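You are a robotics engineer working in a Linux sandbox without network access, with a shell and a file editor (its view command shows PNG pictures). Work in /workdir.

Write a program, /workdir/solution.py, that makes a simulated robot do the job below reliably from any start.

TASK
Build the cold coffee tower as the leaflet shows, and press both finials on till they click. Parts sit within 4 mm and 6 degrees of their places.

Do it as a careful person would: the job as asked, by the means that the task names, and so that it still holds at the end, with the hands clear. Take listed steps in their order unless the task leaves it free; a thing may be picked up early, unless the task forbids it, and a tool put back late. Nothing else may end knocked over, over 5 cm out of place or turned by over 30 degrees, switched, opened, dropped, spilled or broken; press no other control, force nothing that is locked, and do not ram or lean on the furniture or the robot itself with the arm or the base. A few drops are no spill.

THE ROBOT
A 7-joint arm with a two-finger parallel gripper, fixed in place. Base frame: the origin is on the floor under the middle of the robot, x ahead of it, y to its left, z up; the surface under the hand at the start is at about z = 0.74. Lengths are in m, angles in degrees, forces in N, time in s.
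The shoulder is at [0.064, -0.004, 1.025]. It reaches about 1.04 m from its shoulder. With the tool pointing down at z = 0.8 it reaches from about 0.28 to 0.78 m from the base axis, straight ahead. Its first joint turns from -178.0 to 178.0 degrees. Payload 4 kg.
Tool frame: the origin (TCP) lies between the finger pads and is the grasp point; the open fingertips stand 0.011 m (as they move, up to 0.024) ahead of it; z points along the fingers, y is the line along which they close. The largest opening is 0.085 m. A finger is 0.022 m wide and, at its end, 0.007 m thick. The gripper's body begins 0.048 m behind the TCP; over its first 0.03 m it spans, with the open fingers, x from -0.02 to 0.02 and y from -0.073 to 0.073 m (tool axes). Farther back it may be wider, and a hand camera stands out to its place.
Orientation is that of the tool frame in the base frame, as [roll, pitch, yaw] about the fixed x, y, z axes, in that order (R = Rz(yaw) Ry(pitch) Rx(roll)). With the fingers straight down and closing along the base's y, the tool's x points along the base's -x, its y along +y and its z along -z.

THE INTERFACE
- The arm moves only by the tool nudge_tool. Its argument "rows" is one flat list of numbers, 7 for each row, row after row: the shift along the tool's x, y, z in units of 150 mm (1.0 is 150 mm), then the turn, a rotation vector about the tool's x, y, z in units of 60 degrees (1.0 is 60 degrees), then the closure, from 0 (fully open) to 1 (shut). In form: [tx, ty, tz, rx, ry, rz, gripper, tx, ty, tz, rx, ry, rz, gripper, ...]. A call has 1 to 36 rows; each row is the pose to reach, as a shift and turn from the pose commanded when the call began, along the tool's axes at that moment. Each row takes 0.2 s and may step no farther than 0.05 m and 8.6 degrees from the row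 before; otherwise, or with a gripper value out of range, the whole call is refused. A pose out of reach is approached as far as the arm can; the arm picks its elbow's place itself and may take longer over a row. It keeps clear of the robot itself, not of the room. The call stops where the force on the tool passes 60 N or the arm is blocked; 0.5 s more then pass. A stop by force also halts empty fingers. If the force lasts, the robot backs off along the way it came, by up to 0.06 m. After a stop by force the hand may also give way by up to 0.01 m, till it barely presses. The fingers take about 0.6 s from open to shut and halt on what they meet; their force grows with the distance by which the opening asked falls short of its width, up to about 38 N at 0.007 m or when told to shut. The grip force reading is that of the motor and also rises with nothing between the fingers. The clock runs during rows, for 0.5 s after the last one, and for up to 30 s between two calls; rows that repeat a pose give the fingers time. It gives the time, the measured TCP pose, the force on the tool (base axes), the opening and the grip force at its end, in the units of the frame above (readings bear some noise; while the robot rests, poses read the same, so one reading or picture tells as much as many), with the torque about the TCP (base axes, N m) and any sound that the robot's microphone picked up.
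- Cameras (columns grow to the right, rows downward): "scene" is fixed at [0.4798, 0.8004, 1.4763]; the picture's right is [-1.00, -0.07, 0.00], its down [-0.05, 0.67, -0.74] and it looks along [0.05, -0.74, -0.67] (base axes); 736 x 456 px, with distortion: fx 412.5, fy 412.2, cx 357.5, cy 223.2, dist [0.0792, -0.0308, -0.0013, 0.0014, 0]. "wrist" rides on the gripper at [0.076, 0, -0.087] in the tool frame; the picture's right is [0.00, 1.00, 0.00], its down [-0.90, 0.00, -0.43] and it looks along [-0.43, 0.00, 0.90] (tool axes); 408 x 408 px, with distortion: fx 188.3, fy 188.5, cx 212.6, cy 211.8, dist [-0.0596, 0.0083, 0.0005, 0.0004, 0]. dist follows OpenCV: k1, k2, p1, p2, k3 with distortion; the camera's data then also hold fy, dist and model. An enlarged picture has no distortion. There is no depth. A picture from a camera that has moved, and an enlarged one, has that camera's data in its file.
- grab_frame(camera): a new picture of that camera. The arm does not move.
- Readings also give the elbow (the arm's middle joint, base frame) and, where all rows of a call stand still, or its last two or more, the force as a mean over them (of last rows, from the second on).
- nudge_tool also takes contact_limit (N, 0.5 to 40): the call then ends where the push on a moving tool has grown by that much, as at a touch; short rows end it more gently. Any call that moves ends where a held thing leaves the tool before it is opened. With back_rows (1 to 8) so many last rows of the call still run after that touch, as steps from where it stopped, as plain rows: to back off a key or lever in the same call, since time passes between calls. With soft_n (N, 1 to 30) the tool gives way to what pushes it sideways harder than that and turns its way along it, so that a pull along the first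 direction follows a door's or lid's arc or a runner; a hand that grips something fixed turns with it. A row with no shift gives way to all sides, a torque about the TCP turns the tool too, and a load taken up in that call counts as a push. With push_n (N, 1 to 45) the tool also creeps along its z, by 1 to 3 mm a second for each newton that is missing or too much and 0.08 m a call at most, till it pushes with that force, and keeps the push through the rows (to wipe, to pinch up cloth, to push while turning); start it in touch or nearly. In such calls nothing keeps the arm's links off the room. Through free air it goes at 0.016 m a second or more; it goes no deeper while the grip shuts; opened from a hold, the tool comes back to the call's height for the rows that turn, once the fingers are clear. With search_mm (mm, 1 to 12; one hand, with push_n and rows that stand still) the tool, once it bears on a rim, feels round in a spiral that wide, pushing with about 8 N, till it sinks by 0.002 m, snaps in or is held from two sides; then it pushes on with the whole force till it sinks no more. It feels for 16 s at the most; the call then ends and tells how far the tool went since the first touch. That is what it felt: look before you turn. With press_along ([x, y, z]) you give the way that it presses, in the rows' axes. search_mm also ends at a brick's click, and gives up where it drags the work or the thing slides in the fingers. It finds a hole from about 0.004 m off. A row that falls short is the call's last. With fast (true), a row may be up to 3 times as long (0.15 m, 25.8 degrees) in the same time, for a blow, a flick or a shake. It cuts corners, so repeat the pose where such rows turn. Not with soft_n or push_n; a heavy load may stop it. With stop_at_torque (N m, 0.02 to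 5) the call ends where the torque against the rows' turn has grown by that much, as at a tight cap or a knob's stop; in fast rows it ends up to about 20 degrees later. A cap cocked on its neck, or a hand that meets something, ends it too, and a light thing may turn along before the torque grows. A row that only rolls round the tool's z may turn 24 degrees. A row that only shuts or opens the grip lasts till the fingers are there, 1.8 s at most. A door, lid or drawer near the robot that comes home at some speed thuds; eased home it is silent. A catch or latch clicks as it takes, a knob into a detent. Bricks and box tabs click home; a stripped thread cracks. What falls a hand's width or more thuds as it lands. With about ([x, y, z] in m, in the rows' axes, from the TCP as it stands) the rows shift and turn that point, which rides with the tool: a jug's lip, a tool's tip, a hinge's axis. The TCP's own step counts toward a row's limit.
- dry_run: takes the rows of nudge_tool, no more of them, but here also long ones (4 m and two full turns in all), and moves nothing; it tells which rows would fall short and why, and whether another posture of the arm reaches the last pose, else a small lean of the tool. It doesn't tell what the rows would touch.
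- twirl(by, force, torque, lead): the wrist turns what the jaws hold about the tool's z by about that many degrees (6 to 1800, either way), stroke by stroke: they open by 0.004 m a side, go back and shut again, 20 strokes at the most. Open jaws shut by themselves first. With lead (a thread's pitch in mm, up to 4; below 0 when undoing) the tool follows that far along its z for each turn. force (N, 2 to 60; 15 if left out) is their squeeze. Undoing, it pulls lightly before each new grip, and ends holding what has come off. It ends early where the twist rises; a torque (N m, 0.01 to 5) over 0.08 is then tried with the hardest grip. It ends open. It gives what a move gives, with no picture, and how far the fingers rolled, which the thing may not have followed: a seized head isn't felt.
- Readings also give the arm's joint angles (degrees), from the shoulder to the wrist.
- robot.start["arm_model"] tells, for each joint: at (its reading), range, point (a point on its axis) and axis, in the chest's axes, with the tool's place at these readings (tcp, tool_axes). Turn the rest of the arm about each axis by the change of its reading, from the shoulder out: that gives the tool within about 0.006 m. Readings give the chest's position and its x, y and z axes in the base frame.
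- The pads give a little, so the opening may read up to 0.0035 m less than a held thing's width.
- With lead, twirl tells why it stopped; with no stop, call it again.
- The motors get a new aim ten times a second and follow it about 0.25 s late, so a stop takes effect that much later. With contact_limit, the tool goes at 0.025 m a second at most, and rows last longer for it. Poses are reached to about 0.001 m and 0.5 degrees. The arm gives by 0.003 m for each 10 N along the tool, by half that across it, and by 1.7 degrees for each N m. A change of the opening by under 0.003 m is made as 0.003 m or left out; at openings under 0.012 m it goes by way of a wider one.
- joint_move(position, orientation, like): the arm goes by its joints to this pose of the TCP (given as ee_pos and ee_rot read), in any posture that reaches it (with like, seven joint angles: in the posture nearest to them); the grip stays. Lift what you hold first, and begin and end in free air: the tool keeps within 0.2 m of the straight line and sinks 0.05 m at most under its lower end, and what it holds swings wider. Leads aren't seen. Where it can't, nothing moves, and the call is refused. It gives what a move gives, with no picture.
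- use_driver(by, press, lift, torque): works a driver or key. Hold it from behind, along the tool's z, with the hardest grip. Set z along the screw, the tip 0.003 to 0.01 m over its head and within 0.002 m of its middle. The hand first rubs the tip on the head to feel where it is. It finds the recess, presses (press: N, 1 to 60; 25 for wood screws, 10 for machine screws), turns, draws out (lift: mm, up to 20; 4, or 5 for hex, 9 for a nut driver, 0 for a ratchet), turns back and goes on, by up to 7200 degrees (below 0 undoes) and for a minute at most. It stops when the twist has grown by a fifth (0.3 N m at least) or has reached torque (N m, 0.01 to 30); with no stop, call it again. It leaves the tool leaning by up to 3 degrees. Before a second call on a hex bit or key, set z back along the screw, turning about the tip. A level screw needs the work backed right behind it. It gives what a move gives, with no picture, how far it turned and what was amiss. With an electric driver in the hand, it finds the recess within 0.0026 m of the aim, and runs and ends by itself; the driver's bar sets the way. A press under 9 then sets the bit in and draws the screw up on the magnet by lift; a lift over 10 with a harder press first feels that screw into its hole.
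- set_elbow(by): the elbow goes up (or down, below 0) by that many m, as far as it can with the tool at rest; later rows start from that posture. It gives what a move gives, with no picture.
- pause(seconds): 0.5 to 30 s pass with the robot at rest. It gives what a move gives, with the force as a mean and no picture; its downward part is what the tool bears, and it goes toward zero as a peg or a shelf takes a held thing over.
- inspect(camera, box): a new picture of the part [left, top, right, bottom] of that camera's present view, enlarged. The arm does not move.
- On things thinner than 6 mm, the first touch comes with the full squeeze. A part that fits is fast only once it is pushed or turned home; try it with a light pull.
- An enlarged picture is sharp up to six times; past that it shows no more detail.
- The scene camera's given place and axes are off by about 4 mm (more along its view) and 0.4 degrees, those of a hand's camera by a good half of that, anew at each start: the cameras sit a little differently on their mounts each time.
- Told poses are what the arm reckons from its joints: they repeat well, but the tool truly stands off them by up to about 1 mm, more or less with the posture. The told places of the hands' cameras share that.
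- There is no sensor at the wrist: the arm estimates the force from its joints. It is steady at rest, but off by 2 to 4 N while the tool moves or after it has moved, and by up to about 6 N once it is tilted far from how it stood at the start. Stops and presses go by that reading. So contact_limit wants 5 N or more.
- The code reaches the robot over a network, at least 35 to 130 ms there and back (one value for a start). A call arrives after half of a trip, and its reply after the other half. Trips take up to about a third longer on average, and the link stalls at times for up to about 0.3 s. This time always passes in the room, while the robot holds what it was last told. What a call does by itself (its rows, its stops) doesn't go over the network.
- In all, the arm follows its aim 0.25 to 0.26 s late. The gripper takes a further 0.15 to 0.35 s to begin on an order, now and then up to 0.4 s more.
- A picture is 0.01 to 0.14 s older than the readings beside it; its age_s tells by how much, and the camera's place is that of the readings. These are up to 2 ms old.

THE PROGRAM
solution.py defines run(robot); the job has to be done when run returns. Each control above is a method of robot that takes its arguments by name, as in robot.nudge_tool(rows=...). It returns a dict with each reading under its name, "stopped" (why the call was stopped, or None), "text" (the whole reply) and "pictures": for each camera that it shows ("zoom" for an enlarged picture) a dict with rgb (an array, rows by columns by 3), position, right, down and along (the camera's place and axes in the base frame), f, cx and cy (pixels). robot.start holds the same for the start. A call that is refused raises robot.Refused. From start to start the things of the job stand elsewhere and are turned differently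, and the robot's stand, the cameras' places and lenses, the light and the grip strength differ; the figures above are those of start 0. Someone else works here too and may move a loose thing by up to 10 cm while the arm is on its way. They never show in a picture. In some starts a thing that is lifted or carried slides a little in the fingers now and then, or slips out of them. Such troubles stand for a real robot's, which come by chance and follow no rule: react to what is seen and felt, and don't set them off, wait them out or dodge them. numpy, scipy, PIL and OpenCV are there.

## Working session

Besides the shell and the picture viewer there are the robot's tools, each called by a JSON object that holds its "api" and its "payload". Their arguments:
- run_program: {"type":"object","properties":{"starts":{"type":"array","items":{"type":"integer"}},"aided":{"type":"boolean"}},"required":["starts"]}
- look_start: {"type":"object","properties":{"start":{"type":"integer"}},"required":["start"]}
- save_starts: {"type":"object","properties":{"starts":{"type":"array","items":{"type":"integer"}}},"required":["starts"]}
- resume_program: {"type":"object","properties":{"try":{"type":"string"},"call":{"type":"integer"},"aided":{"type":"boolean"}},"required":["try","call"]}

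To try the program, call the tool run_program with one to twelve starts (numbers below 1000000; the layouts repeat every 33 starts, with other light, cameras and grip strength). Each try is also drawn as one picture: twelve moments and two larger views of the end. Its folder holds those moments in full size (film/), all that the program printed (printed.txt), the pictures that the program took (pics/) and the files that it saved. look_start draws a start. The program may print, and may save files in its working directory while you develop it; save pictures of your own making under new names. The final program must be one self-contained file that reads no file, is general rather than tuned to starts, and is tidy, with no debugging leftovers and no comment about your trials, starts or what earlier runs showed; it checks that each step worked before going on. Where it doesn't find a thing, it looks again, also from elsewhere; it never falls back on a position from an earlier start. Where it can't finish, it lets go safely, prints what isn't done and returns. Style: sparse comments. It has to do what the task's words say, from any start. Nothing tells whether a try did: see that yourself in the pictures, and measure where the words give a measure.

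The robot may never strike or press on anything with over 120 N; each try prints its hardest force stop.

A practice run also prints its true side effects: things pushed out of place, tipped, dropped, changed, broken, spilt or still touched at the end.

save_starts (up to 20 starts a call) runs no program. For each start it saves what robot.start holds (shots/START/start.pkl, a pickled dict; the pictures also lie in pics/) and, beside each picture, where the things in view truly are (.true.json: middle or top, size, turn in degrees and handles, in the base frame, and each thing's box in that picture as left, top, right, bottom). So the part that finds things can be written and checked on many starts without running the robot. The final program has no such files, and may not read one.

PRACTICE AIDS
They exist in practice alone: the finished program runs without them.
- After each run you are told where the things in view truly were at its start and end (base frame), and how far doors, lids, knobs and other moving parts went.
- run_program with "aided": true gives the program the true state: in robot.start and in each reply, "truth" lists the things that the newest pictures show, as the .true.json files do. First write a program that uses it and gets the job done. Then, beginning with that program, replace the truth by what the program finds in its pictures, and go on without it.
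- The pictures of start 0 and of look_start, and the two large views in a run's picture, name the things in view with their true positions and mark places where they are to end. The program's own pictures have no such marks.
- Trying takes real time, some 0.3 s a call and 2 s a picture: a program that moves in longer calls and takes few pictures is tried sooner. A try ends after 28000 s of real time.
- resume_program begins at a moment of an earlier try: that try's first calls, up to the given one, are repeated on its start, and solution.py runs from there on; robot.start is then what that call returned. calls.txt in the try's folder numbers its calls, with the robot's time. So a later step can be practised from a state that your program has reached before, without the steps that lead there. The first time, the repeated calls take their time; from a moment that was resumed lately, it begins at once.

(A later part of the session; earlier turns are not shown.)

{"api": "run_program", "payload": {"starts": [0,1,2,3,4,5,6,7,8,9,10,11]}}

```text
start 0: the program ran to its end; ended at 25 s after 26 calls; force stops 0; side effects: none; picture: runs/010_start0/film.png
truly, at the start (base frame, m): tower base middle [0.542, -0.046, 0.76], turned -9.0 degrees; medium post middle [0.647, 0.235, 0.812], turned -90.0 degrees; medium post middle [0.647, 0.185, 0.812], turned -90.0 degrees; tower shelf middle [0.498, 0.133, 0.746], turned -165.0 degrees; short post middle [0.541, 0.339, 0.792], turned 34.0 degrees; short post middle [0.739, 0.103, 0.78], turned 125.0 degrees; tower shelf middle [0.446, 0.248, 0.746], turned -14.0 degrees; long post middle [0.646, 0.335, 0.824], turned -90.0 degrees; long post middle [0.647, 0.285, 0.824], turned -90.0 degrees; tower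 shelf middle [0.501, 0.347, 0.746], turned -3.0 degrees; small carafe middle [0.454, -0.193, 0.776], turned 86.0 degrees; china funnel middle [0.686, -0.52, 0.766], turned 62.0 degrees; amber beaker middle [0.735, -0.358, 0.778], turned 59.0 degrees; grounds basket middle [0.402, -0.354, 0.768], turned -168.0 degrees; spreader disc middle [0.544, -0.482, 0.748], turned -54.0 degrees; drip valve middle [0.547, -0.268, 0.764], turned 29.0 degrees
truly, at the end (base frame, m): tower base middle [0.542, -0.046, 0.76], turned -9.0 degrees; medium post middle [0.647, 0.235, 0.812], turned -90.0 degrees; medium post middle [0.647, 0.185, 0.812], turned -90.0 degrees; tower shelf middle [0.498, 0.133, 0.746], turned -165.0 degrees; short post middle [0.541, 0.339, 0.792], turned 34.0 degrees; short post middle [0.739, 0.103, 0.78], turned 125.0 degrees; tower shelf middle [0.446, 0.248, 0.746], turned -14.0 degrees; long post middle [0.646, 0.335, 0.824], turned -90.0 degrees; long post middle [0.647, 0.285, 0.824], turned -90.0 degrees; tower shelf middle [0.501, 0.347, 0.746], turned -3.0 degrees; china funnel middle [0.686, -0.52, 0.766], turned 62.0 degrees; amber beaker middle [0.735, -0.358, 0.778], turned 59.0 degrees; flask lid middle [0.372, -0.204, 0.754], turned -82.0 degrees; finial middle [0.567, 0.461, 0.751], turned -55.0 degrees; finial middle [0.633, 0.454, 0.751], turned -63.0 degrees; peg board middle [0.647, 0.21, 0.753], turned -90.0 degrees

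start 1: the program ran to its end; ended at 25 s after 26 calls; force stops 0; side effects: none; picture: runs/010_start1/film.png
truly, at the start (base frame, m): tower base middle [0.448, -0.04, 0.76], turned -93.0 degrees; medium post middle [0.603, 0.386, 0.812], turned -96.0 degrees; medium post middle [0.599, 0.336, 0.812], turned -96.0 degrees; tower shelf middle [0.408, 0.147, 0.746], turned 15.0 degrees; short post middle [0.678, 0.467, 0.78], turned 93.0 degrees; short post middle [0.32, 0.276, 0.78], turned -43.0 degrees; tower shelf middle [0.449, 0.307, 0.746], turned 33.0 degrees; long post middle [0.613, 0.485, 0.824], turned -96.0 degrees; long post middle [0.608, 0.436, 0.824], turned -96.0 degrees; tower shelf middle [0.415, 0.469, 0.746], turned -22.0 degrees; small carafe middle [0.554, -0.289, 0.776], turned 83.0 degrees; china funnel middle [0.663, -0.029, 0.772], turned -94.0 degrees; amber beaker middle [0.318, 0.001, 0.778], turned 170.0 degrees; grounds basket middle [0.612, 0.08, 0.768], turned -22.0 degrees; spreader disc middle [0.631, -0.441, 0.748], turned 97.0 degrees; drip valve middle [0.657, -0.106, 0.769], turned 108.0 degrees
truly, at the end (base frame, m): tower base middle [0.448, -0.04, 0.76], turned -93.0 degrees; medium post middle [0.603, 0.386, 0.812], turned -96.0 degrees; medium post middle [0.599, 0.336, 0.812], turned -96.0 degrees; tower shelf middle [0.408, 0.147, 0.746], turned 15.0 degrees; short post middle [0.678, 0.467, 0.78], turned 93.0 degrees; short post middle [0.32, 0.276, 0.78], turned -43.0 degrees; tower shelf middle [0.449, 0.307, 0.746], turned 33.0 degrees; long post middle [0.613, 0.485, 0.824], turned -96.0 degrees; long post middle [0.608, 0.436, 0.824], turned -96.0 degrees; tower shelf middle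 [0.415, 0.469, 0.746], turned -22.0 degrees; small carafe middle [0.554, -0.289, 0.776], turned 83.0 degrees; china funnel middle [0.663, -0.029, 0.772], turned -94.0 degrees; amber beaker middle [0.318, 0.001, 0.778], turned 170.0 degrees; grounds basket middle [0.612, 0.08, 0.768], turned -22.0 degrees; drip valve middle [0.657, -0.106, 0.769], turned 108.0 degrees; flask lid middle [0.443, -0.218, 0.754], turned -145.0 degrees

start 2: the program ran to its end; ended at 29 s after 26 calls; force stops 0; side effects: none; picture: runs/010_start2/film.png
truly, at the start (base frame, m): tower base middle [0.467, -0.046, 0.76], turned -88.0 degrees; medium post middle [0.569, 0.261, 0.812], turned -78.0 degrees; medium post middle [0.58, 0.212, 0.812], turned -78.0 degrees; tower shelf middle [0.361, 0.114, 0.746], turned 3.0 degrees; short post middle [0.473, 0.452, 0.78], turned -150.0 degrees; short post middle [0.477, -0.221, 0.78], turned -19.0 degrees; tower shelf middle [0.381, 0.191, 0.746], turned 0.0 degrees; long post middle [0.549, 0.359, 0.824], turned -78.0 degrees; long post middle [0.559, 0.31, 0.824], turned -78.0 degrees; tower shelf middle [0.389, 0.296, 0.746], turned 15.0 degrees; small carafe middle [0.321, -0.017, 0.776], turned -138.0 degrees; china funnel middle [0.598, -0.039, 0.766], turned -150.0 degrees; amber beaker middle [0.595, -0.134, 0.778], turned -1.0 degrees; grounds basket middle [0.304, -0.339, 0.768], turned 172.0 degrees; spreader disc middle [0.301, -0.508, 0.748], turned -104.0 degrees; drip valve middle [0.443, -0.433, 0.764], turned -77.0 degrees
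truly, at the end (base frame, m): tower base middle [0.467, -0.046, 0.76], turned -88.0 degrees; medium post middle [0.569, 0.261, 0.812], turned -78.0 degrees; medium post middle [0.58, 0.212, 0.812], turned -78.0 degrees; tower shelf middle [0.361, 0.114, 0.746], turned 3.0 degrees; short post middle [0.473, 0.452, 0.78], turned -150.0 degrees; short post middle [0.477, -0.221, 0.78], turned -19.0 degrees; tower shelf middle [0.381, 0.191, 0.746], turned 0.0 degrees; long post middle [0.549, 0.359, 0.824], turned -78.0 degrees; long post middle [0.559, 0.31, 0.824], turned -78.0 degrees; tower shelf middle [0.389, 0.296, 0.746], turned 15.0 degrees; small carafe middle [0.321, -0.017, 0.776], turned -138.0 degrees; china funnel middle [0.598, -0.039, 0.766], turned -150.0 degrees; amber beaker middle [0.595, -0.134, 0.778], turned -1.0 degrees; grounds basket middle [0.304, -0.339, 0.768], turned 172.0 degrees; spreader disc middle [0.301, -0.508, 0.748], turned -104.0 degrees; drip valve middle [0.443, -0.433, 0.764], turned -77.0 degrees

start 3: the program ran to its end; ended at 24 s after 26 calls; force stops 0; side effects: none; picture: runs/010_start3/film.png
truly, at the start (base frame, m): tower base middle [0.486, -0.105, 0.76], turned -95.0 degrees; medium post middle [0.555, 0.224, 0.812], turned -76.0 degrees; medium post middle [0.567, 0.175, 0.812], turned -76.0 degrees; tower shelf middle [0.39, 0.055, 0.746], turned -2.0 degrees; short post middle [0.326, 0.131, 0.792], turned -151.0 degrees; short post middle [0.64, -0.028, 0.78], turned 155.0 degrees; tower shelf middle [0.384, 0.138, 0.746], turned 5.0 degrees; long post middle [0.531, 0.321, 0.824], turned -76.0 degrees; long post middle [0.543, 0.272, 0.824], turned -76.0 degrees; tower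 shelf middle [0.34, 0.233, 0.746], turned 0.0 degrees; small carafe middle [0.407, -0.28, 0.776], turned -103.0 degrees; china funnel middle [0.412, -0.373, 0.766], turned 130.0 degrees; amber beaker middle [0.617, -0.104, 0.778], turned 103.0 degrees; grounds basket middle [0.302, -0.372, 0.768], turned 146.0 degrees; spreader disc middle [0.376, -0.501, 0.748], turned -34.0 degrees; drip valve middle [0.625, -0.561, 0.764], turned -129.0 degrees
truly, at the end (base frame, m): tower base middle [0.486, -0.105, 0.76], turned -95.0 degrees; medium post middle [0.555, 0.224, 0.812], turned -76.0 degrees; medium post middle [0.567, 0.175, 0.812], turned -76.0 degrees; tower shelf middle [0.39, 0.055, 0.746], turned -2.0 degrees; short post middle [0.326, 0.131, 0.792], turned -151.0 degrees; short post middle [0.64, -0.028, 0.78], turned 155.0 degrees; tower shelf middle [0.384, 0.138, 0.746], turned 5.0 degrees; long post middle [0.531, 0.321, 0.824], turned -76.0 degrees; long post middle [0.543, 0.272, 0.824], turned -76.0 degrees; tower shelf middle [0.34, 0.233, 0.746], turned 0.0 degrees; small carafe middle [0.407, -0.28, 0.776], turned -103.0 degrees; china funnel middle [0.412, -0.373, 0.766], turned 130.0 degrees; amber beaker middle [0.617, -0.104, 0.778], turned 103.0 degrees; grounds basket middle [0.302, -0.372, 0.768], turned 146.0 degrees; spreader disc middle [0.376, -0.501, 0.748], turned -34.0 degrees; drip valve middle [0.625, -0.561, 0.764], turned -129.0 degrees

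start 4: the program ran to its end; ended at 32 s after 26 calls; force stops 0; side effects: none; picture: runs/010_start4/film.png
truly, at the start (base frame, m): tower base middle [0.532, -0.082, 0.76], turned 168.0 degrees; medium post middle [0.704, 0.167, 0.812], turned -83.0 degrees; medium post middle [0.71, 0.117, 0.812], turned -83.0 degrees; tower shelf middle [0.537, 0.06, 0.746], turned -3.0 degrees; short post middle [0.588, 0.064, 0.792], turned 122.0 degrees; short post middle [0.482, 0.055, 0.792], turned -71.0 degrees; tower shelf middle [0.485, 0.137, 0.746], turned 1.0 degrees; long post middle [0.693, 0.266, 0.824], turned -83.0 degrees; long post middle [0.699, 0.216, 0.824], turned -83.0 degrees; tower shelf middle [0.456, 0.423, 0.746], turned 79.0 degrees; small carafe middle [0.56, -0.25, 0.776], turned -93.0 degrees; china funnel middle [0.444, -0.253, 0.766], turned -93.0 degrees; amber beaker middle [0.589, -0.432, 0.778], turned 11.0 degrees; grounds basket middle [0.471, -0.542, 0.768], turned -160.0 degrees; spreader disc middle [0.803, -0.402, 0.748], turned 70.0 degrees; drip valve middle [0.773, -0.124, 0.764], turned -89.0 degrees
truly, at the end (base frame, m): tower base middle [0.532, -0.082, 0.76], turned 168.0 degrees; medium post middle [0.704, 0.167, 0.812], turned -83.0 degrees; medium post middle [0.71, 0.117, 0.812], turned -83.0 degrees; tower shelf middle [0.537, 0.06, 0.746], turned -3.0 degrees; short post middle [0.588, 0.064, 0.792], turned 122.0 degrees; short post middle [0.482, 0.055, 0.792], turned -71.0 degrees; tower shelf middle [0.485, 0.137, 0.746], turned 1.0 degrees; long post middle [0.693, 0.266, 0.824], turned -83.0 degrees; long post middle [0.699, 0.216, 0.824], turned -83.0 degrees; tower shelf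 middle [0.456, 0.423, 0.746], turned 79.0 degrees; small carafe middle [0.56, -0.25, 0.776], turned -93.0 degrees; china funnel middle [0.444, -0.253, 0.766], turned -93.0 degrees; amber beaker middle [0.589, -0.432, 0.778], turned 11.0 degrees; grounds basket middle [0.471, -0.542, 0.768], turned -160.0 degrees; spreader disc middle [0.803, -0.402, 0.748], turned 70.0 degrees; drip valve middle [0.773, -0.124, 0.764], turned -89.0 degrees

start 5: the program ran to its end; ended at 28 s after 26 calls; force stops 0; side effects: none; picture: runs/010_start5/film.png
truly, at the start (base frame, m): tower base middle [0.461, -0.127, 0.76], turned -88.0 degrees; medium post middle [0.544, 0.208, 0.812], turned -83.0 degrees; medium post middle [0.55, 0.159, 0.812], turned -83.0 degrees; tower shelf middle [0.302, 0.07, 0.746], turned -2.0 degrees; short post middle [0.427, 0.16, 0.792], turned -179.0 degrees; short post middle [0.349, 0.267, 0.763], turned 98.0 degrees; tower shelf middle [0.341, 0.153, 0.746], turned 4.0 degrees; long post middle [0.532, 0.308, 0.824], turned -83.0 degrees; long post middle [0.538, 0.258, 0.824], turned -83.0 degrees; tower shelf middle [0.314, 0.269, 0.746], turned 8.0 degrees; small carafe middle [0.237, -0.166, 0.776], turned -148.0 degrees; china funnel middle [0.602, -0.375, 0.766], turned -153.0 degrees; amber beaker middle [0.484, -0.587, 0.778], turned -165.0 degrees; grounds basket middle [0.273, -0.531, 0.768], turned -172.0 degrees; spreader disc middle [0.352, -0.417, 0.748], turned -159.0 degrees; drip valve middle [0.381, -0.301, 0.764], turned -35.0 degrees
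truly, at the end (base frame, m): tower base middle [0.461, -0.127, 0.76], turned -88.0 degrees; medium post middle [0.544, 0.208, 0.812], turned -83.0 degrees; medium post middle [0.55, 0.159, 0.812], turned -83.0 degrees; tower shelf middle [0.302, 0.07, 0.746], turned -2.0 degrees; short post middle [0.427, 0.16, 0.792], turned -179.0 degrees; short post middle [0.349, 0.267, 0.763], turned 98.0 degrees; tower shelf middle [0.341, 0.153, 0.746], turned 4.0 degrees; long post middle [0.532, 0.308, 0.824], turned -83.0 degrees; long post middle [0.538, 0.258, 0.824], turned -83.0 degrees; tower shelf middle [0.314, 0.269, 0.746], turned 8.0 degrees; small carafe middle [0.237, -0.166, 0.776], turned -148.0 degrees; china funnel middle [0.602, -0.375, 0.766], turned -153.0 degrees; amber beaker middle [0.484, -0.587, 0.778], turned -165.0 degrees; grounds basket middle [0.273, -0.531, 0.768], turned -172.0 degrees; spreader disc middle [0.352, -0.417, 0.748], turned -159.0 degrees; drip valve middle [0.381, -0.301, 0.764], turned -35.0 degrees

start 6: the program ran to its end; ended at 26 s after 26 calls; force stops 0; side effects: none; picture: runs/010_start6/film.png
truly, at the start (base frame, m): tower base middle [0.442, -0.061, 0.76], turned 2.0 degrees; medium post middle [0.549, 0.21, 0.812], turned -92.0 degrees; medium post middle [0.547, 0.16, 0.812], turned -92.0 degrees; tower shelf middle [0.39, 0.071, 0.746], turned 0.0 degrees; short post middle [0.582, -0.142, 0.78], turned -41.0 degrees; short post middle [0.64, 0.351, 0.78], turned -9.0 degrees; tower shelf middle [0.401, 0.152, 0.746], turned -1.0 degrees; long post middle [0.552, 0.31, 0.824], turned -92.0 degrees; long post middle [0.55, 0.26, 0.824], turned -92.0 degrees; tower shelf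 middle [0.387, 0.228, 0.746], turned -1.0 degrees; small carafe middle [0.288, -0.236, 0.776], turned 57.0 degrees; china funnel middle [0.283, -0.143, 0.766], turned 133.0 degrees; amber beaker middle [0.541, -0.29, 0.795], turned 68.0 degrees; grounds basket middle [0.396, -0.282, 0.768], turned 170.0 degrees; spreader disc middle [0.305, -0.342, 0.748], turned -176.0 degrees; drip valve middle [0.391, -0.388, 0.764], turned -129.0 degrees
truly, at the end (base frame, m): tower base middle [0.442, -0.061, 0.76], turned 2.0 degrees; medium post middle [0.549, 0.21, 0.812], turned -92.0 degrees; medium post middle [0.547, 0.16, 0.812], turned -92.0 degrees; tower shelf middle [0.39, 0.071, 0.746], turned 0.0 degrees; short post middle [0.64, 0.351, 0.78], turned -9.0 degrees; tower shelf middle [0.401, 0.152, 0.746], turned -1.0 degrees; long post middle [0.552, 0.31, 0.824], turned -92.0 degrees; long post middle [0.55, 0.26, 0.824], turned -92.0 degrees; tower shelf middle [0.387, 0.228, 0.746], turned -1.0 degrees; small carafe middle [0.288, -0.236, 0.776], turned 57.0 degrees; china funnel middle [0.283, -0.143, 0.766], turned 133.0 degrees; amber beaker middle [0.541, -0.29, 0.795], turned 68.0 degrees; grounds basket middle [0.396, -0.282, 0.768], turned 170.0 degrees; spreader disc middle [0.305, -0.342, 0.748], turned -176.0 degrees; drip valve middle [0.391, -0.388, 0.764], turned -129.0 degrees; water flask middle [0.644, -0.541, 0.78], turned -59.0 degrees

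start 7: the program ran to its end; ended at 27 s after 26 calls; force stops 0; side effects: none; picture: runs/010_start7/film.png
truly, at the start (base frame, m): tower base middle [0.52, -0.11, 0.76], turned -90.0 degrees; medium post middle [0.626, 0.214, 0.812], turned -79.0 degrees; medium post middle [0.636, 0.165, 0.812], turned -79.0 degrees; tower shelf middle [0.411, 0.071, 0.746], turned 168.0 degrees; short post middle [0.43, 0.335, 0.78], turned -54.0 degrees; short post middle [0.511, 0.15, 0.78], turned -163.0 degrees; tower shelf middle [0.37, -0.081, 0.746], turned -65.0 degrees; long post middle [0.607, 0.312, 0.824], turned -79.0 degrees; long post middle [0.617, 0.263, 0.824], turned -79.0 degrees; tower shelf middle [0.391, 0.175, 0.746], turned -2.0 degrees; small carafe middle [0.492, -0.32, 0.776], turned -91.0 degrees; china funnel middle [0.681, -0.214, 0.766], turned -158.0 degrees; amber beaker middle [0.417, -0.488, 0.778], turned -153.0 degrees; grounds basket middle [0.468, -0.619, 0.768], turned -35.0 degrees; spreader disc middle [0.382, -0.541, 0.748], turned 103.0 degrees; drip valve middle [0.748, -0.468, 0.764], turned -64.0 degrees
truly, at the end (base frame, m): tower base middle [0.52, -0.11, 0.76], turned -90.0 degrees; medium post middle [0.626, 0.214, 0.812], turned -79.0 degrees; medium post middle [0.636, 0.165, 0.812], turned -79.0 degrees; tower shelf middle [0.411, 0.071, 0.746], turned 168.0 degrees; short post middle [0.43, 0.335, 0.78], turned -54.0 degrees; short post middle [0.511, 0.15, 0.78], turned -163.0 degrees; tower shelf middle [0.37, -0.081, 0.746], turned -65.0 degrees; long post middle [0.607, 0.312, 0.824], turned -79.0 degrees; long post middle [0.617, 0.263, 0.824], turned -79.0 degrees; tower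 shelf middle [0.391, 0.175, 0.746], turned -2.0 degrees; small carafe middle [0.492, -0.32, 0.776], turned -91.0 degrees; china funnel middle [0.681, -0.214, 0.766], turned -158.0 degrees; drip valve middle [0.748, -0.468, 0.764], turned -64.0 degrees; water flask middle [0.446, -0.399, 0.78], turned 1.0 degrees; flask lid middle [0.388, -0.241, 0.754], turned 102.0 degrees; finial middle [0.333, 0.37, 0.751], turned -179.0 degrees

start 8: the program ran to its end; ended at 26 s after 26 calls; force stops 0; side effects: none; picture: runs/010_start8/film.png
truly, at the start (base frame, m): tower base middle [0.509, 0.031, 0.76], turned 5.0 degrees; medium post middle [0.608, 0.335, 0.812], turned -87.0 degrees; medium post middle [0.61, 0.285, 0.812], turned -87.0 degrees; tower shelf middle [0.442, 0.189, 0.746], turned 2.0 degrees; short post middle [0.563, 0.3, 0.751], turned 176.0 degrees; short post middle [0.55, 0.139, 0.751], turned 119.0 degrees; tower shelf middle [0.423, 0.284, 0.746], turned 2.0 degrees; long post middle [0.603, 0.434, 0.824], turned -87.0 degrees; long post middle [0.605, 0.384, 0.824], turned -87.0 degrees; tower shelf middle [0.462, 0.379, 0.746], turned 4.0 degrees; small carafe middle [0.445, -0.293, 0.776], turned -163.0 degrees; china funnel middle [0.342, -0.275, 0.766], turned -55.0 degrees; amber beaker middle [0.469, -0.21, 0.767], turned 93.0 degrees; grounds basket middle [0.346, -0.012, 0.768], turned -114.0 degrees; spreader disc middle [0.74, -0.352, 0.748], turned -171.0 degrees; drip valve middle [0.563, -0.463, 0.764], turned 109.0 degrees
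truly, at the end (base frame, m): tower base middle [0.509, 0.031, 0.76], turned 5.0 degrees; medium post middle [0.608, 0.335, 0.812], turned -87.0 degrees; medium post middle [0.61, 0.285, 0.812], turned -87.0 degrees; tower shelf middle [0.442, 0.189, 0.746], turned 2.0 degrees; short post middle [0.563, 0.3, 0.751], turned 176.0 degrees; short post middle [0.55, 0.139, 0.751], turned 119.0 degrees; tower shelf middle [0.423, 0.284, 0.746], turned 2.0 degrees; long post middle [0.603, 0.434, 0.824], turned -87.0 degrees; long post middle [0.605, 0.384, 0.824], turned -87.0 degrees; tower shelf middle [0.462, 0.379, 0.746], turned 4.0 degrees; small carafe middle [0.445, -0.293, 0.776], turned -163.0 degrees; china funnel middle [0.342, -0.275, 0.766], turned -55.0 degrees; amber beaker middle [0.469, -0.21, 0.767], turned 93.0 degrees; grounds basket middle [0.346, -0.012, 0.768], turned -114.0 degrees; spreader disc middle [0.74, -0.352, 0.748], turned -171.0 degrees; drip valve middle [0.563, -0.463, 0.764], turned 109.0 degrees

start 9: the program ran to its end; ended at 25 s after 26 calls; force stops 0; side effects: none; picture: runs/010_start9/film.png
truly, at the start (base frame, m): tower base middle [0.468, -0.009, 0.76], turned -90.0 degrees; medium post middle [0.547, 0.339, 0.812], turned -88.0 degrees; medium post middle [0.549, 0.289, 0.812], turned -88.0 degrees; tower shelf middle [0.326, 0.005, 0.746], turned 68.0 degrees; short post middle [0.318, 0.036, 0.792], turned -167.0 degrees; short post middle [0.316, 0.296, 0.78], turned -132.0 degrees; tower shelf middle [0.342, 0.215, 0.746], turned -11.0 degrees; long post middle [0.544, 0.438, 0.824], turned -88.0 degrees; long post middle [0.546, 0.389, 0.824], turned -88.0 degrees; tower shelf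 middle [0.45, 0.424, 0.746], turned -86.0 degrees; small carafe middle [0.597, -0.08, 0.776], turned -180.0 degrees; china funnel middle [0.386, -0.295, 0.766], turned 6.0 degrees; amber beaker middle [0.333, -0.034, 0.79], turned 57.0 degrees; grounds basket middle [0.371, -0.502, 0.768], turned 11.0 degrees; spreader disc middle [0.25, -0.168, 0.748], turned -131.0 degrees; drip valve middle [0.417, -0.219, 0.764], turned 155.0 degrees
truly, at the end (base frame, m): tower base middle [0.468, -0.009, 0.76], turned -90.0 degrees; medium post middle [0.547, 0.339, 0.812], turned -88.0 degrees; medium post middle [0.549, 0.289, 0.812], turned -88.0 degrees; tower shelf middle [0.326, 0.005, 0.746], turned 68.0 degrees; short post middle [0.318, 0.036, 0.792], turned -167.0 degrees; short post middle [0.316, 0.296, 0.78], turned -132.0 degrees; tower shelf middle [0.342, 0.215, 0.746], turned -11.0 degrees; long post middle [0.544, 0.438, 0.824], turned -88.0 degrees; long post middle [0.546, 0.389, 0.824], turned -88.0 degrees; tower shelf middle [0.45, 0.424, 0.746], turned -86.0 degrees; small carafe middle [0.597, -0.08, 0.776], turned -180.0 degrees; china funnel middle [0.386, -0.295, 0.766], turned 6.0 degrees; amber beaker middle [0.333, -0.034, 0.79], turned 57.0 degrees; grounds basket middle [0.371, -0.502, 0.768], turned 11.0 degrees; spreader disc middle [0.25, -0.168, 0.748], turned -131.0 degrees; drip valve middle [0.417, -0.219, 0.764], turned 155.0 degrees

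start 10: the program ran to its end; ended at 26 s after 26 calls; force stops 0; side effects: none; picture: runs/010_start10/film.png
truly, at the start (base frame, m): tower base middle [0.632, 0.079, 0.76], turned 4.0 degrees; medium post middle [0.653, 0.345, 0.812], turned -96.0 degrees; medium post middle [0.648, 0.296, 0.812], turned -96.0 degrees; tower shelf middle [0.426, 0.008, 0.746], turned 83.0 degrees; short post middle [0.513, 0.417, 0.792], turned 129.0 degrees; short post middle [0.386, 0.119, 0.78], turned 11.0 degrees; tower shelf middle [0.49, 0.345, 0.746], turned 0.0 degrees; long post middle [0.664, 0.445, 0.824], turned -96.0 degrees; long post middle [0.658, 0.395, 0.824], turned -96.0 degrees; tower shelf middle [0.47, 0.441, 0.746], turned -12.0 degrees; small carafe middle [0.394, -0.135, 0.776], turned -172.0 degrees; china funnel middle [0.846, -0.284, 0.766], turned 38.0 degrees; amber beaker middle [0.416, 0.056, 0.79], turned -174.0 degrees; grounds basket middle [0.79, -0.157, 0.768], turned -92.0 degrees; spreader disc middle [0.51, -0.414, 0.748], turned 76.0 degrees; drip valve middle [0.429, -0.347, 0.764], turned -35.0 degrees
truly, at the end (base frame, m): tower base middle [0.632, 0.079, 0.76], turned 4.0 degrees; medium post middle [0.653, 0.345, 0.812], turned -96.0 degrees; medium post middle [0.648, 0.296, 0.812], turned -96.0 degrees; tower shelf middle [0.426, 0.008, 0.746], turned 83.0 degrees; short post middle [0.513, 0.417, 0.792], turned 129.0 degrees; short post middle [0.386, 0.119, 0.78], turned 11.0 degrees; tower shelf middle [0.49, 0.345, 0.746], turned 0.0 degrees; long post middle [0.664, 0.445, 0.824], turned -96.0 degrees; long post middle [0.658, 0.395, 0.824], turned -96.0 degrees; tower shelf middle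 [0.47, 0.441, 0.746], turned -12.0 degrees; small carafe middle [0.394, -0.135, 0.776], turned -172.0 degrees; china funnel middle [0.846, -0.284, 0.766], turned 38.0 degrees; amber beaker middle [0.416, 0.056, 0.79], turned -174.0 degrees; grounds basket middle [0.79, -0.157, 0.768], turned -92.0 degrees; spreader disc middle [0.51, -0.414, 0.748], turned 76.0 degrees; drip valve middle [0.429, -0.347, 0.764], turned -35.0 degrees

start 11: the program ran to its end; ended at 25 s after 26 calls; force stops 0; side effects: none; picture: runs/010_start11/film.png
truly, at the start (base frame, m): tower base middle [0.52, -0.06, 0.76], turned -90.0 degrees; medium post middle [0.659, 0.22, 0.812], turned -86.0 degrees; medium post middle [0.662, 0.17, 0.812], turned -86.0 degrees; tower shelf middle [0.365, 0.02, 0.746], turned 73.0 degrees; short post middle [0.615, -0.05, 0.78], turned -97.0 degrees; short post middle [0.679, 0.388, 0.78], turned 91.0 degrees; tower shelf middle [0.505, 0.493, 0.746], turned 12.0 degrees; long post middle [0.653, 0.32, 0.824], turned -86.0 degrees; long post middle [0.656, 0.27, 0.824], turned -86.0 degrees; tower shelf middle [0.384, 0.303, 0.746], turned -59.0 degrees; small carafe middle [0.461, -0.24, 0.776], turned -78.0 degrees; china funnel middle [0.438, -0.379, 0.766], turned -126.0 degrees; amber beaker middle [0.379, -0.083, 0.778], turned -94.0 degrees; grounds basket middle [0.335, -0.163, 0.768], turned -9.0 degrees; spreader disc middle [0.704, -0.392, 0.748], turned 26.0 degrees; drip valve middle [0.481, -0.598, 0.764], turned 25.0 degrees
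truly, at the end (base frame, m): tower base middle [0.52, -0.06, 0.76], turned -90.0 degrees; medium post middle [0.659, 0.22, 0.812], turned -86.0 degrees; medium post middle [0.662, 0.17, 0.812], turned -86.0 degrees; tower shelf middle [0.365, 0.02, 0.746], turned 73.0 degrees; short post middle [0.615, -0.05, 0.78], turned -97.0 degrees; short post middle [0.679, 0.388, 0.78], turned 91.0 degrees; tower shelf middle [0.505, 0.493, 0.746], turned 12.0 degrees; long post middle [0.653, 0.32, 0.824], turned -86.0 degrees; long post middle [0.656, 0.27, 0.824], turned -86.0 degrees; tower shelf middle [0.384, 0.303, 0.746], turned -59.0 degrees; small carafe middle [0.461, -0.24, 0.776], turned -78.0 degrees; china funnel middle [0.438, -0.379, 0.766], turned -126.0 degrees; amber beaker middle [0.379, -0.083, 0.778], turned -94.0 degrees; grounds basket middle [0.335, -0.163, 0.768], turned -9.0 degrees; spreader disc middle [0.704, -0.392, 0.748], turned 26.0 degrees; drip valve middle [0.481, -0.598, 0.764], turned 25.0 degrees
```

```bash
cd /workdir; ls; ls dev; ls runs; wc -l dev/*.py
```

```text
dev
pics
runs
shots
solution.py
start0
base.py
kin0.py
m0_head.py
m1_solids.py
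m2_parts.py
m3_fit.py
m5_arm.py
off.py
shapes0.py
t1.py
t2.py
t3.py
t_cal.py
t_shape.py
x_lift.py
x_survey.py
002_start1
004_start0
005_start0
006_start0
007_start0
008_start0
009_start1
009_start12
009_start8
009_start9
010_start0
010_start1
010_start10
010_start11
010_start2
010_start3
010_start4
010_start5
010_start6
010_start7
010_start8
010_start9
   39 dev/base.py
   48 dev/kin0.py
   66 dev/m0_head.py
  130 dev/m1_solids.py
   36 dev/m2_parts.py
  103 dev/m3_fit.py
   67 dev/m5_arm.py
   15 dev/off.py
    1 dev/shapes0.py
   11 dev/t1.py
   37 dev/t2.py
   17 dev/t3.py
   18 dev/t_cal.py
   63 dev/t_shape.py
   66 dev/x_lift.py
   52 dev/x_survey.py
  769 total
```

```bash
cd /workdir; cat dev/m0_head.py dev/m1_solids.py dev/m2_parts.py
```

```text
"""Builds the cold coffee tower of the leaflet: finds the parts with the hand camera, plans a grasp
that also suits each part's place, and checks every step by sight and touch."""
import cv2
import numpy as np
from scipy import ndimage
from scipy.spatial.transform import Rotation

MM = 1e-3
TABLE = 0.74
EX, EY, EZ = np.eye(3)


def unit(v):
    v = np.asarray(v, float)
    return v / np.maximum(np.linalg.norm(v, axis=-1, keepdims=True), 1e-12)


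def turn(axis, degrees):
    return Rotation.from_rotvec(unit(axis) * np.radians(degrees)).as_matrix()


def frame(R=None, p=(0, 0, 0)):
    T = np.eye(4)
    T[:3, 3] = p
    if R is not None:
        T[:3, :3] = R
    return T


def inv(T):
    return frame(T[:3, :3].T, -T[:3, :3].T @ T[:3, 3])


def carry(T, points):
    return points @ T[:3, :3].T + T[:3, 3]


def shifted(T, by):
    return frame(T[:3, :3], T[:3, 3] + by)


def angle(a, b):
    return np.degrees(np.arccos(np.clip(unit(a) @ unit(b), -1, 1)))


def swing(a, b):
    """The smallest rotation that takes direction a to direction b."""
    axis = np.cross(a, b)
    if np.linalg.norm(axis) < 1e-9:
        axis = np.cross(a, EX if abs(a[0]) < 0.9 else EY)
    return turn(axis, angle(a, b))


def twist(x):
    return frame(Rotation.from_rotvec(x[3:]).as_matrix(), x[:3])


def untwist(T):
    return np.r_[T[:3, 3], Rotation.from_matrix(T[:3, :3]).as_rotvec()]


def ring(n):
    a = np.linspace(0, 2 * np.pi, n, endpoint=False)
    return np.c_[np.cos(a), np.sin(a), np.zeros(n)]


# ---------------------------------------------------------------- solids

class Lathe:
    """A turned solid. The profile (mm) runs from the foot outward and up, as (r, z, colour)."""

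    def __init__(self, profile, at=(0, 0), clear=False):
        self.r, self.z = np.array([p[:2] for p in profile], float).T * MM
        self.colour = []
        for p in profile[:-1]:
            self.colour.append(p[2] if len(p) > 2 else self.colour[-1])
        self.at = np.r_[at, 0] * MM
        self.clear = clear
        self.dr, self.dz = np.diff(self.r), np.diff(self.z)
        self.normal = unit(np.c_[self.dz, -self.dr])

    def edges(self, eye, step):
        eye = eye - self.at
        points, tangents = [], []
        last = len(self.dr) - 1
        for i in np.flatnonzero(self.r > 0):
            a, b = max(i - 1, 0), min(i, last)
            u = ring(max(12, int(2 * np.pi * self.r[i] / step)))
            p = u * self.r[i] + EZ * self.z[i]
            if a != b and self.normal[a] @ self.normal[b] > 0.9 and self.colour[a] == self.colour[b]:
                facing = [((u * n[0] + EZ * n[1]) * (eye - p)).sum(1) > 0 for n in self.normal[[a, b]]]
                u, p = u[facing[0] != facing[1]], p[facing[0] != facing[1]]
            points.append(p)
            tangents.append(np.c_[-u[:, 1], u[:, 0], u[:, 2]])
        for i in np.flatnonzero(self.normal[:, 0] > 0.1):
            nr, nz = self.normal[i]
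            c = (self.r[i] - nz * (eye[2] - self.z[i]) / nr) / max(np.hypot(eye[0], eye[1]), 1e-9)
            n = int(np.hypot(self.dr[i], self.dz[i]) / step + 0.5)
            if abs(c) < 1 and n:
                t = (np.arange(n)[:, None] + 0.5) / n
                for a in np.arctan2(eye[1], eye[0]) + np.array([-1, 1]) * np.arccos(c):
                    u = np.array([np.cos(a), np.sin(a), 0])
                    along = u * self.dr[i] + EZ * self.dz[i]
                    points.append(u * self.r[i] + EZ * self.z[i] + t * along)
                    tangents.append(np.tile(unit(along), (n, 1)))
        return np.vstack(points) + self.at, np.vstack(tangents)

    def trace(self, eye, rays):
        """How far along each ray the solid is first met, and with which colour."""
        o = eye - self.at
        with np.errstate(all='ignore'):
            k = self.dr / self.dz
            r0 = self.r[:-1] + k * (o[2] - self.z[:-1])
            kz = k * rays[:, 2:]
            a = (rays[:, :2] ** 2).sum(1, keepdims=True) - kz ** 2
            b = (rays[:, :2] @ o[:2])[:, None] - r0 * kz
            root = np.sqrt(b ** 2 - a * (o[:2] @ o[:2] - r0 ** 2))
            t = (-b - np.sign(self.dz) * root) / a
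            s = (o[2] + t * rays[:, 2:] - self.z[:-1]) / self.dz
            flat = self.dz == 0
            tf = (self.z[:-1][flat] - o[2]) / rays[:, 2:]
            t[:, flat] = tf
            s[:, flat] = (np.hypot(o[0] + tf * rays[:, :1], o[1] + tf * rays[:, 1:2])
                          - self.r[:-1][flat]) / self.dr[flat]
        t[~((s >= 0) & (s <= 1) & (t > 0))] = np.inf
        return t.min(1), np.array(self.colour)[t.argmin(1)]

    def skin(self, step):
        """Points on the surface, with their normals and colours."""
        points, normals, colours = [], [], []
        for i, (nr, nz) in enumerate(self.normal):
            n = int(np.hypot(self.dr[i], self.dz[i]) / step + 0.7)
            for t in (np.arange(n) + 0.5) / max(n, 1):
                r = self.r[i] + t * self.dr[i]
                u = ring(max(3, int(2 * np.pi * r / step + 0.5)))
                points.append(u * r + EZ * (self.z[i] + t * self.dz[i]) + self.at)
                normals.append(u * nr + EZ * nz)
                colours += [self.colour[i]] * len(u)
        return np.vstack(points), np.vstack(normals), np.array(colours)


class Board:
    """A box (mm) that stands on z = 0, with upright holes (x, radius) along its middle line."""
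    clear = False

    def __init__(self, size, colour, holes=(), at=(0, 0, 0)):
        self.half = np.array(size, float) * MM / 2
        self.mid = np.array(at) * MM + EZ * self.half[2]
        self.colour = colour
        self.holes = np.array(holes, float).reshape(-1, 2) * MM

    def hole_at(self, p):
        index = np.full(len(p), -1)
        for i, (x, r) in enumerate(self.holes):
            index[np.hypot(p[:, 0] - x, p[:, 1]) < r] = i
        return index

    def edges(self, eye, step):
        points, tangents = [], []
        for i, e in enumerate(np.eye(3)):
            n = max(1, int(2 * self.half[i] / step))
            t = (np.arange(n)[:, None] + 0.5) / n * 2 - 1
            for a, b in ((1, 1), (1, -1), (-1, 1), (-1, -1)):
                points.append((t * e + a * np.roll(e, 1) + b * np.roll(e, 2)) * self.half)
                tangents.append(np.tile(e, (n, 1)))
        for x, r in self.holes:
            u = ring(max(12, int(2 * np.pi * r / step)))
            for z in (-self.half[2], self.half[2]):
                points.append(u * r + [x, 0, z])
                tangents.append(np.c_[-u[:, 1], u[:, 0], u[:, 2]])
        return np.vstack(points) + self.mid, np.vstack(tangents)

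    def trace(self, eye, rays):
        o = eye - self.mid
        with np.errstate(all='ignore'):
            a, b = (-self.half - o) / rays, (self.half - o) / rays
            t, out = np.minimum(a, b).max(1), np.maximum(a, b).min(1)
            miss = ~((t < out) & (t > 0))
            first, second = self.hole_at(o + t[:, None] * rays), self.hole_at(o + out[:, None] * rays)
        t = np.where(first >= 0, out, t)
        t[miss | ((first >= 0) & (first == second))] = np.inf
        return t, np.full(len(t), self.colour)

    def skin(self, step):
        points, normals = [], []
        ticks = [((np.arange(n) + 0.5) / n * 2 - 1) for n in np.maximum(1, (2 * self.half / step + 0.5).astype(int))]
        for i, e in enumerate(np.eye(3)):
            for side in (-1, 1):
                grid = np.meshgrid(*[[side] if j == i else ticks[j] for j in range(3)])
                points.append(np.stack(grid, -1).reshape(-1, 3) * self.half)
                normals.append(np.tile(e * side, (len(points[-1]), 1)))
        points, normals = np.vstack(points), np.vstack(normals)
        keep = self.hole_at(points) < 0
        return points[keep] + self.mid, normals[keep], np.full(keep.sum(), self.colour)


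# ---------------------------------------------------------------- the kit (mm; z = 0 at each part's foot)

GREEN, WOOD, BRASS, PINE, WHITE, BLACK, AQUA, BLUE, AMBER, GROUNDS, STEEL = range(11)
PIN_X = 70


def post(body):
    return [Lathe([(0, 21, BLACK), (5.5, 21), (5.5, 1.5, BRASS), (7, 0), (11, 0), (11, 20, WOOD), (10.8, body),
                   (5, body, BRASS), (5, body + 28), (3.2, body + 30), (0, body + 30)])]


SOLIDS = {
    'base': [Board((199, 129, 19.6), WOOD), Lathe([(34, 20, BRASS), (34, 23), (29.8, 23), (29.8, 20)])]
            + [Lathe([(5, 20, BRASS), (5, 38), (3.2, 40), (0, 40)], (x, 0)) for x in (-PIN_X, PIN_X)],
    'shelf': [Board((176, 56, 12), WOOD, [(-PIN_X, 5.6), (0, 16.8), (PIN_X, 5.6)])],
    'short post': post(50),
    'medium post': post(90),
    'long post': post(115),
    'carafe': [Lathe([(0, 0, AQUA), (26, 0), (27.7, 4), (27.7, 50), (20, 61)], clear=True),
               Lathe([(17, 61, BLACK), (20, 61), (20, 72), (17, 72), (17, 61)])],
    'funnel': [Lathe([(0, 0, WHITE), (2.8, 0), (15.7, 17), (15.7, 26), (22, 26), (25.6, 34), (25.6, 52),
                      (22, 52), (22, 34), (0, 34)])],
    'beaker': [Lathe([(0, 0, AMBER), (13, 0), (15.8, 3), (15.8, 15), (27, 15), (27, 77), (24, 77), (24, 20),
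                      (0, 20)], clear=True)],
    'basket': [Lathe([(0, 0, STEEL), (20, 0), (23.1, 6), (23.1, 45), (27.1, 45), (27.1, 57), (24, 57, GROUNDS),
                      (23.6, 49), (0, 49)])],
    'disc': [Lathe([(0, 0, BLACK), (21, 0), (23.2, 3), (23.2, 6), (27.4, 6), (27.4, 15), (0, 15)])],
    'finial': [Lathe([(0, 19, BLACK), (5.5, 19), (5.5, 1.5, BRASS), (7, 0), (11, 0), (10.9, 20), (9.6, 25),
                      (3.8, 31), (0, 31)])],
    'valve': [Lathe([(0, 0, BRASS), (2.3, 0), (7, 7.5), (7, 14), (13, 14), (15.6, 17), (15.6, 26), (22.6, 26),
                     (22.6, 48), (18, 48), (16.5, 46.5), (16.5, 33), (0, 33)])],
    'flask': [Lathe([(0, 0, BLUE), (13, 0), (15.8, 3), (15.8, 14), (21, 14), (29, 24), (29, 80), (26, 80),
                     (26, 24), (0, 24)], clear=True)],
    'lid': [Lathe([(0, 0, WOOD), (23, 0), (25.2, 3), (25.2, 7), (29, 7), (29, 12), (26.6, 14), (9, 14, BRASS),
                   (9, 26), (6, 29), (0, 29)])],
}
```

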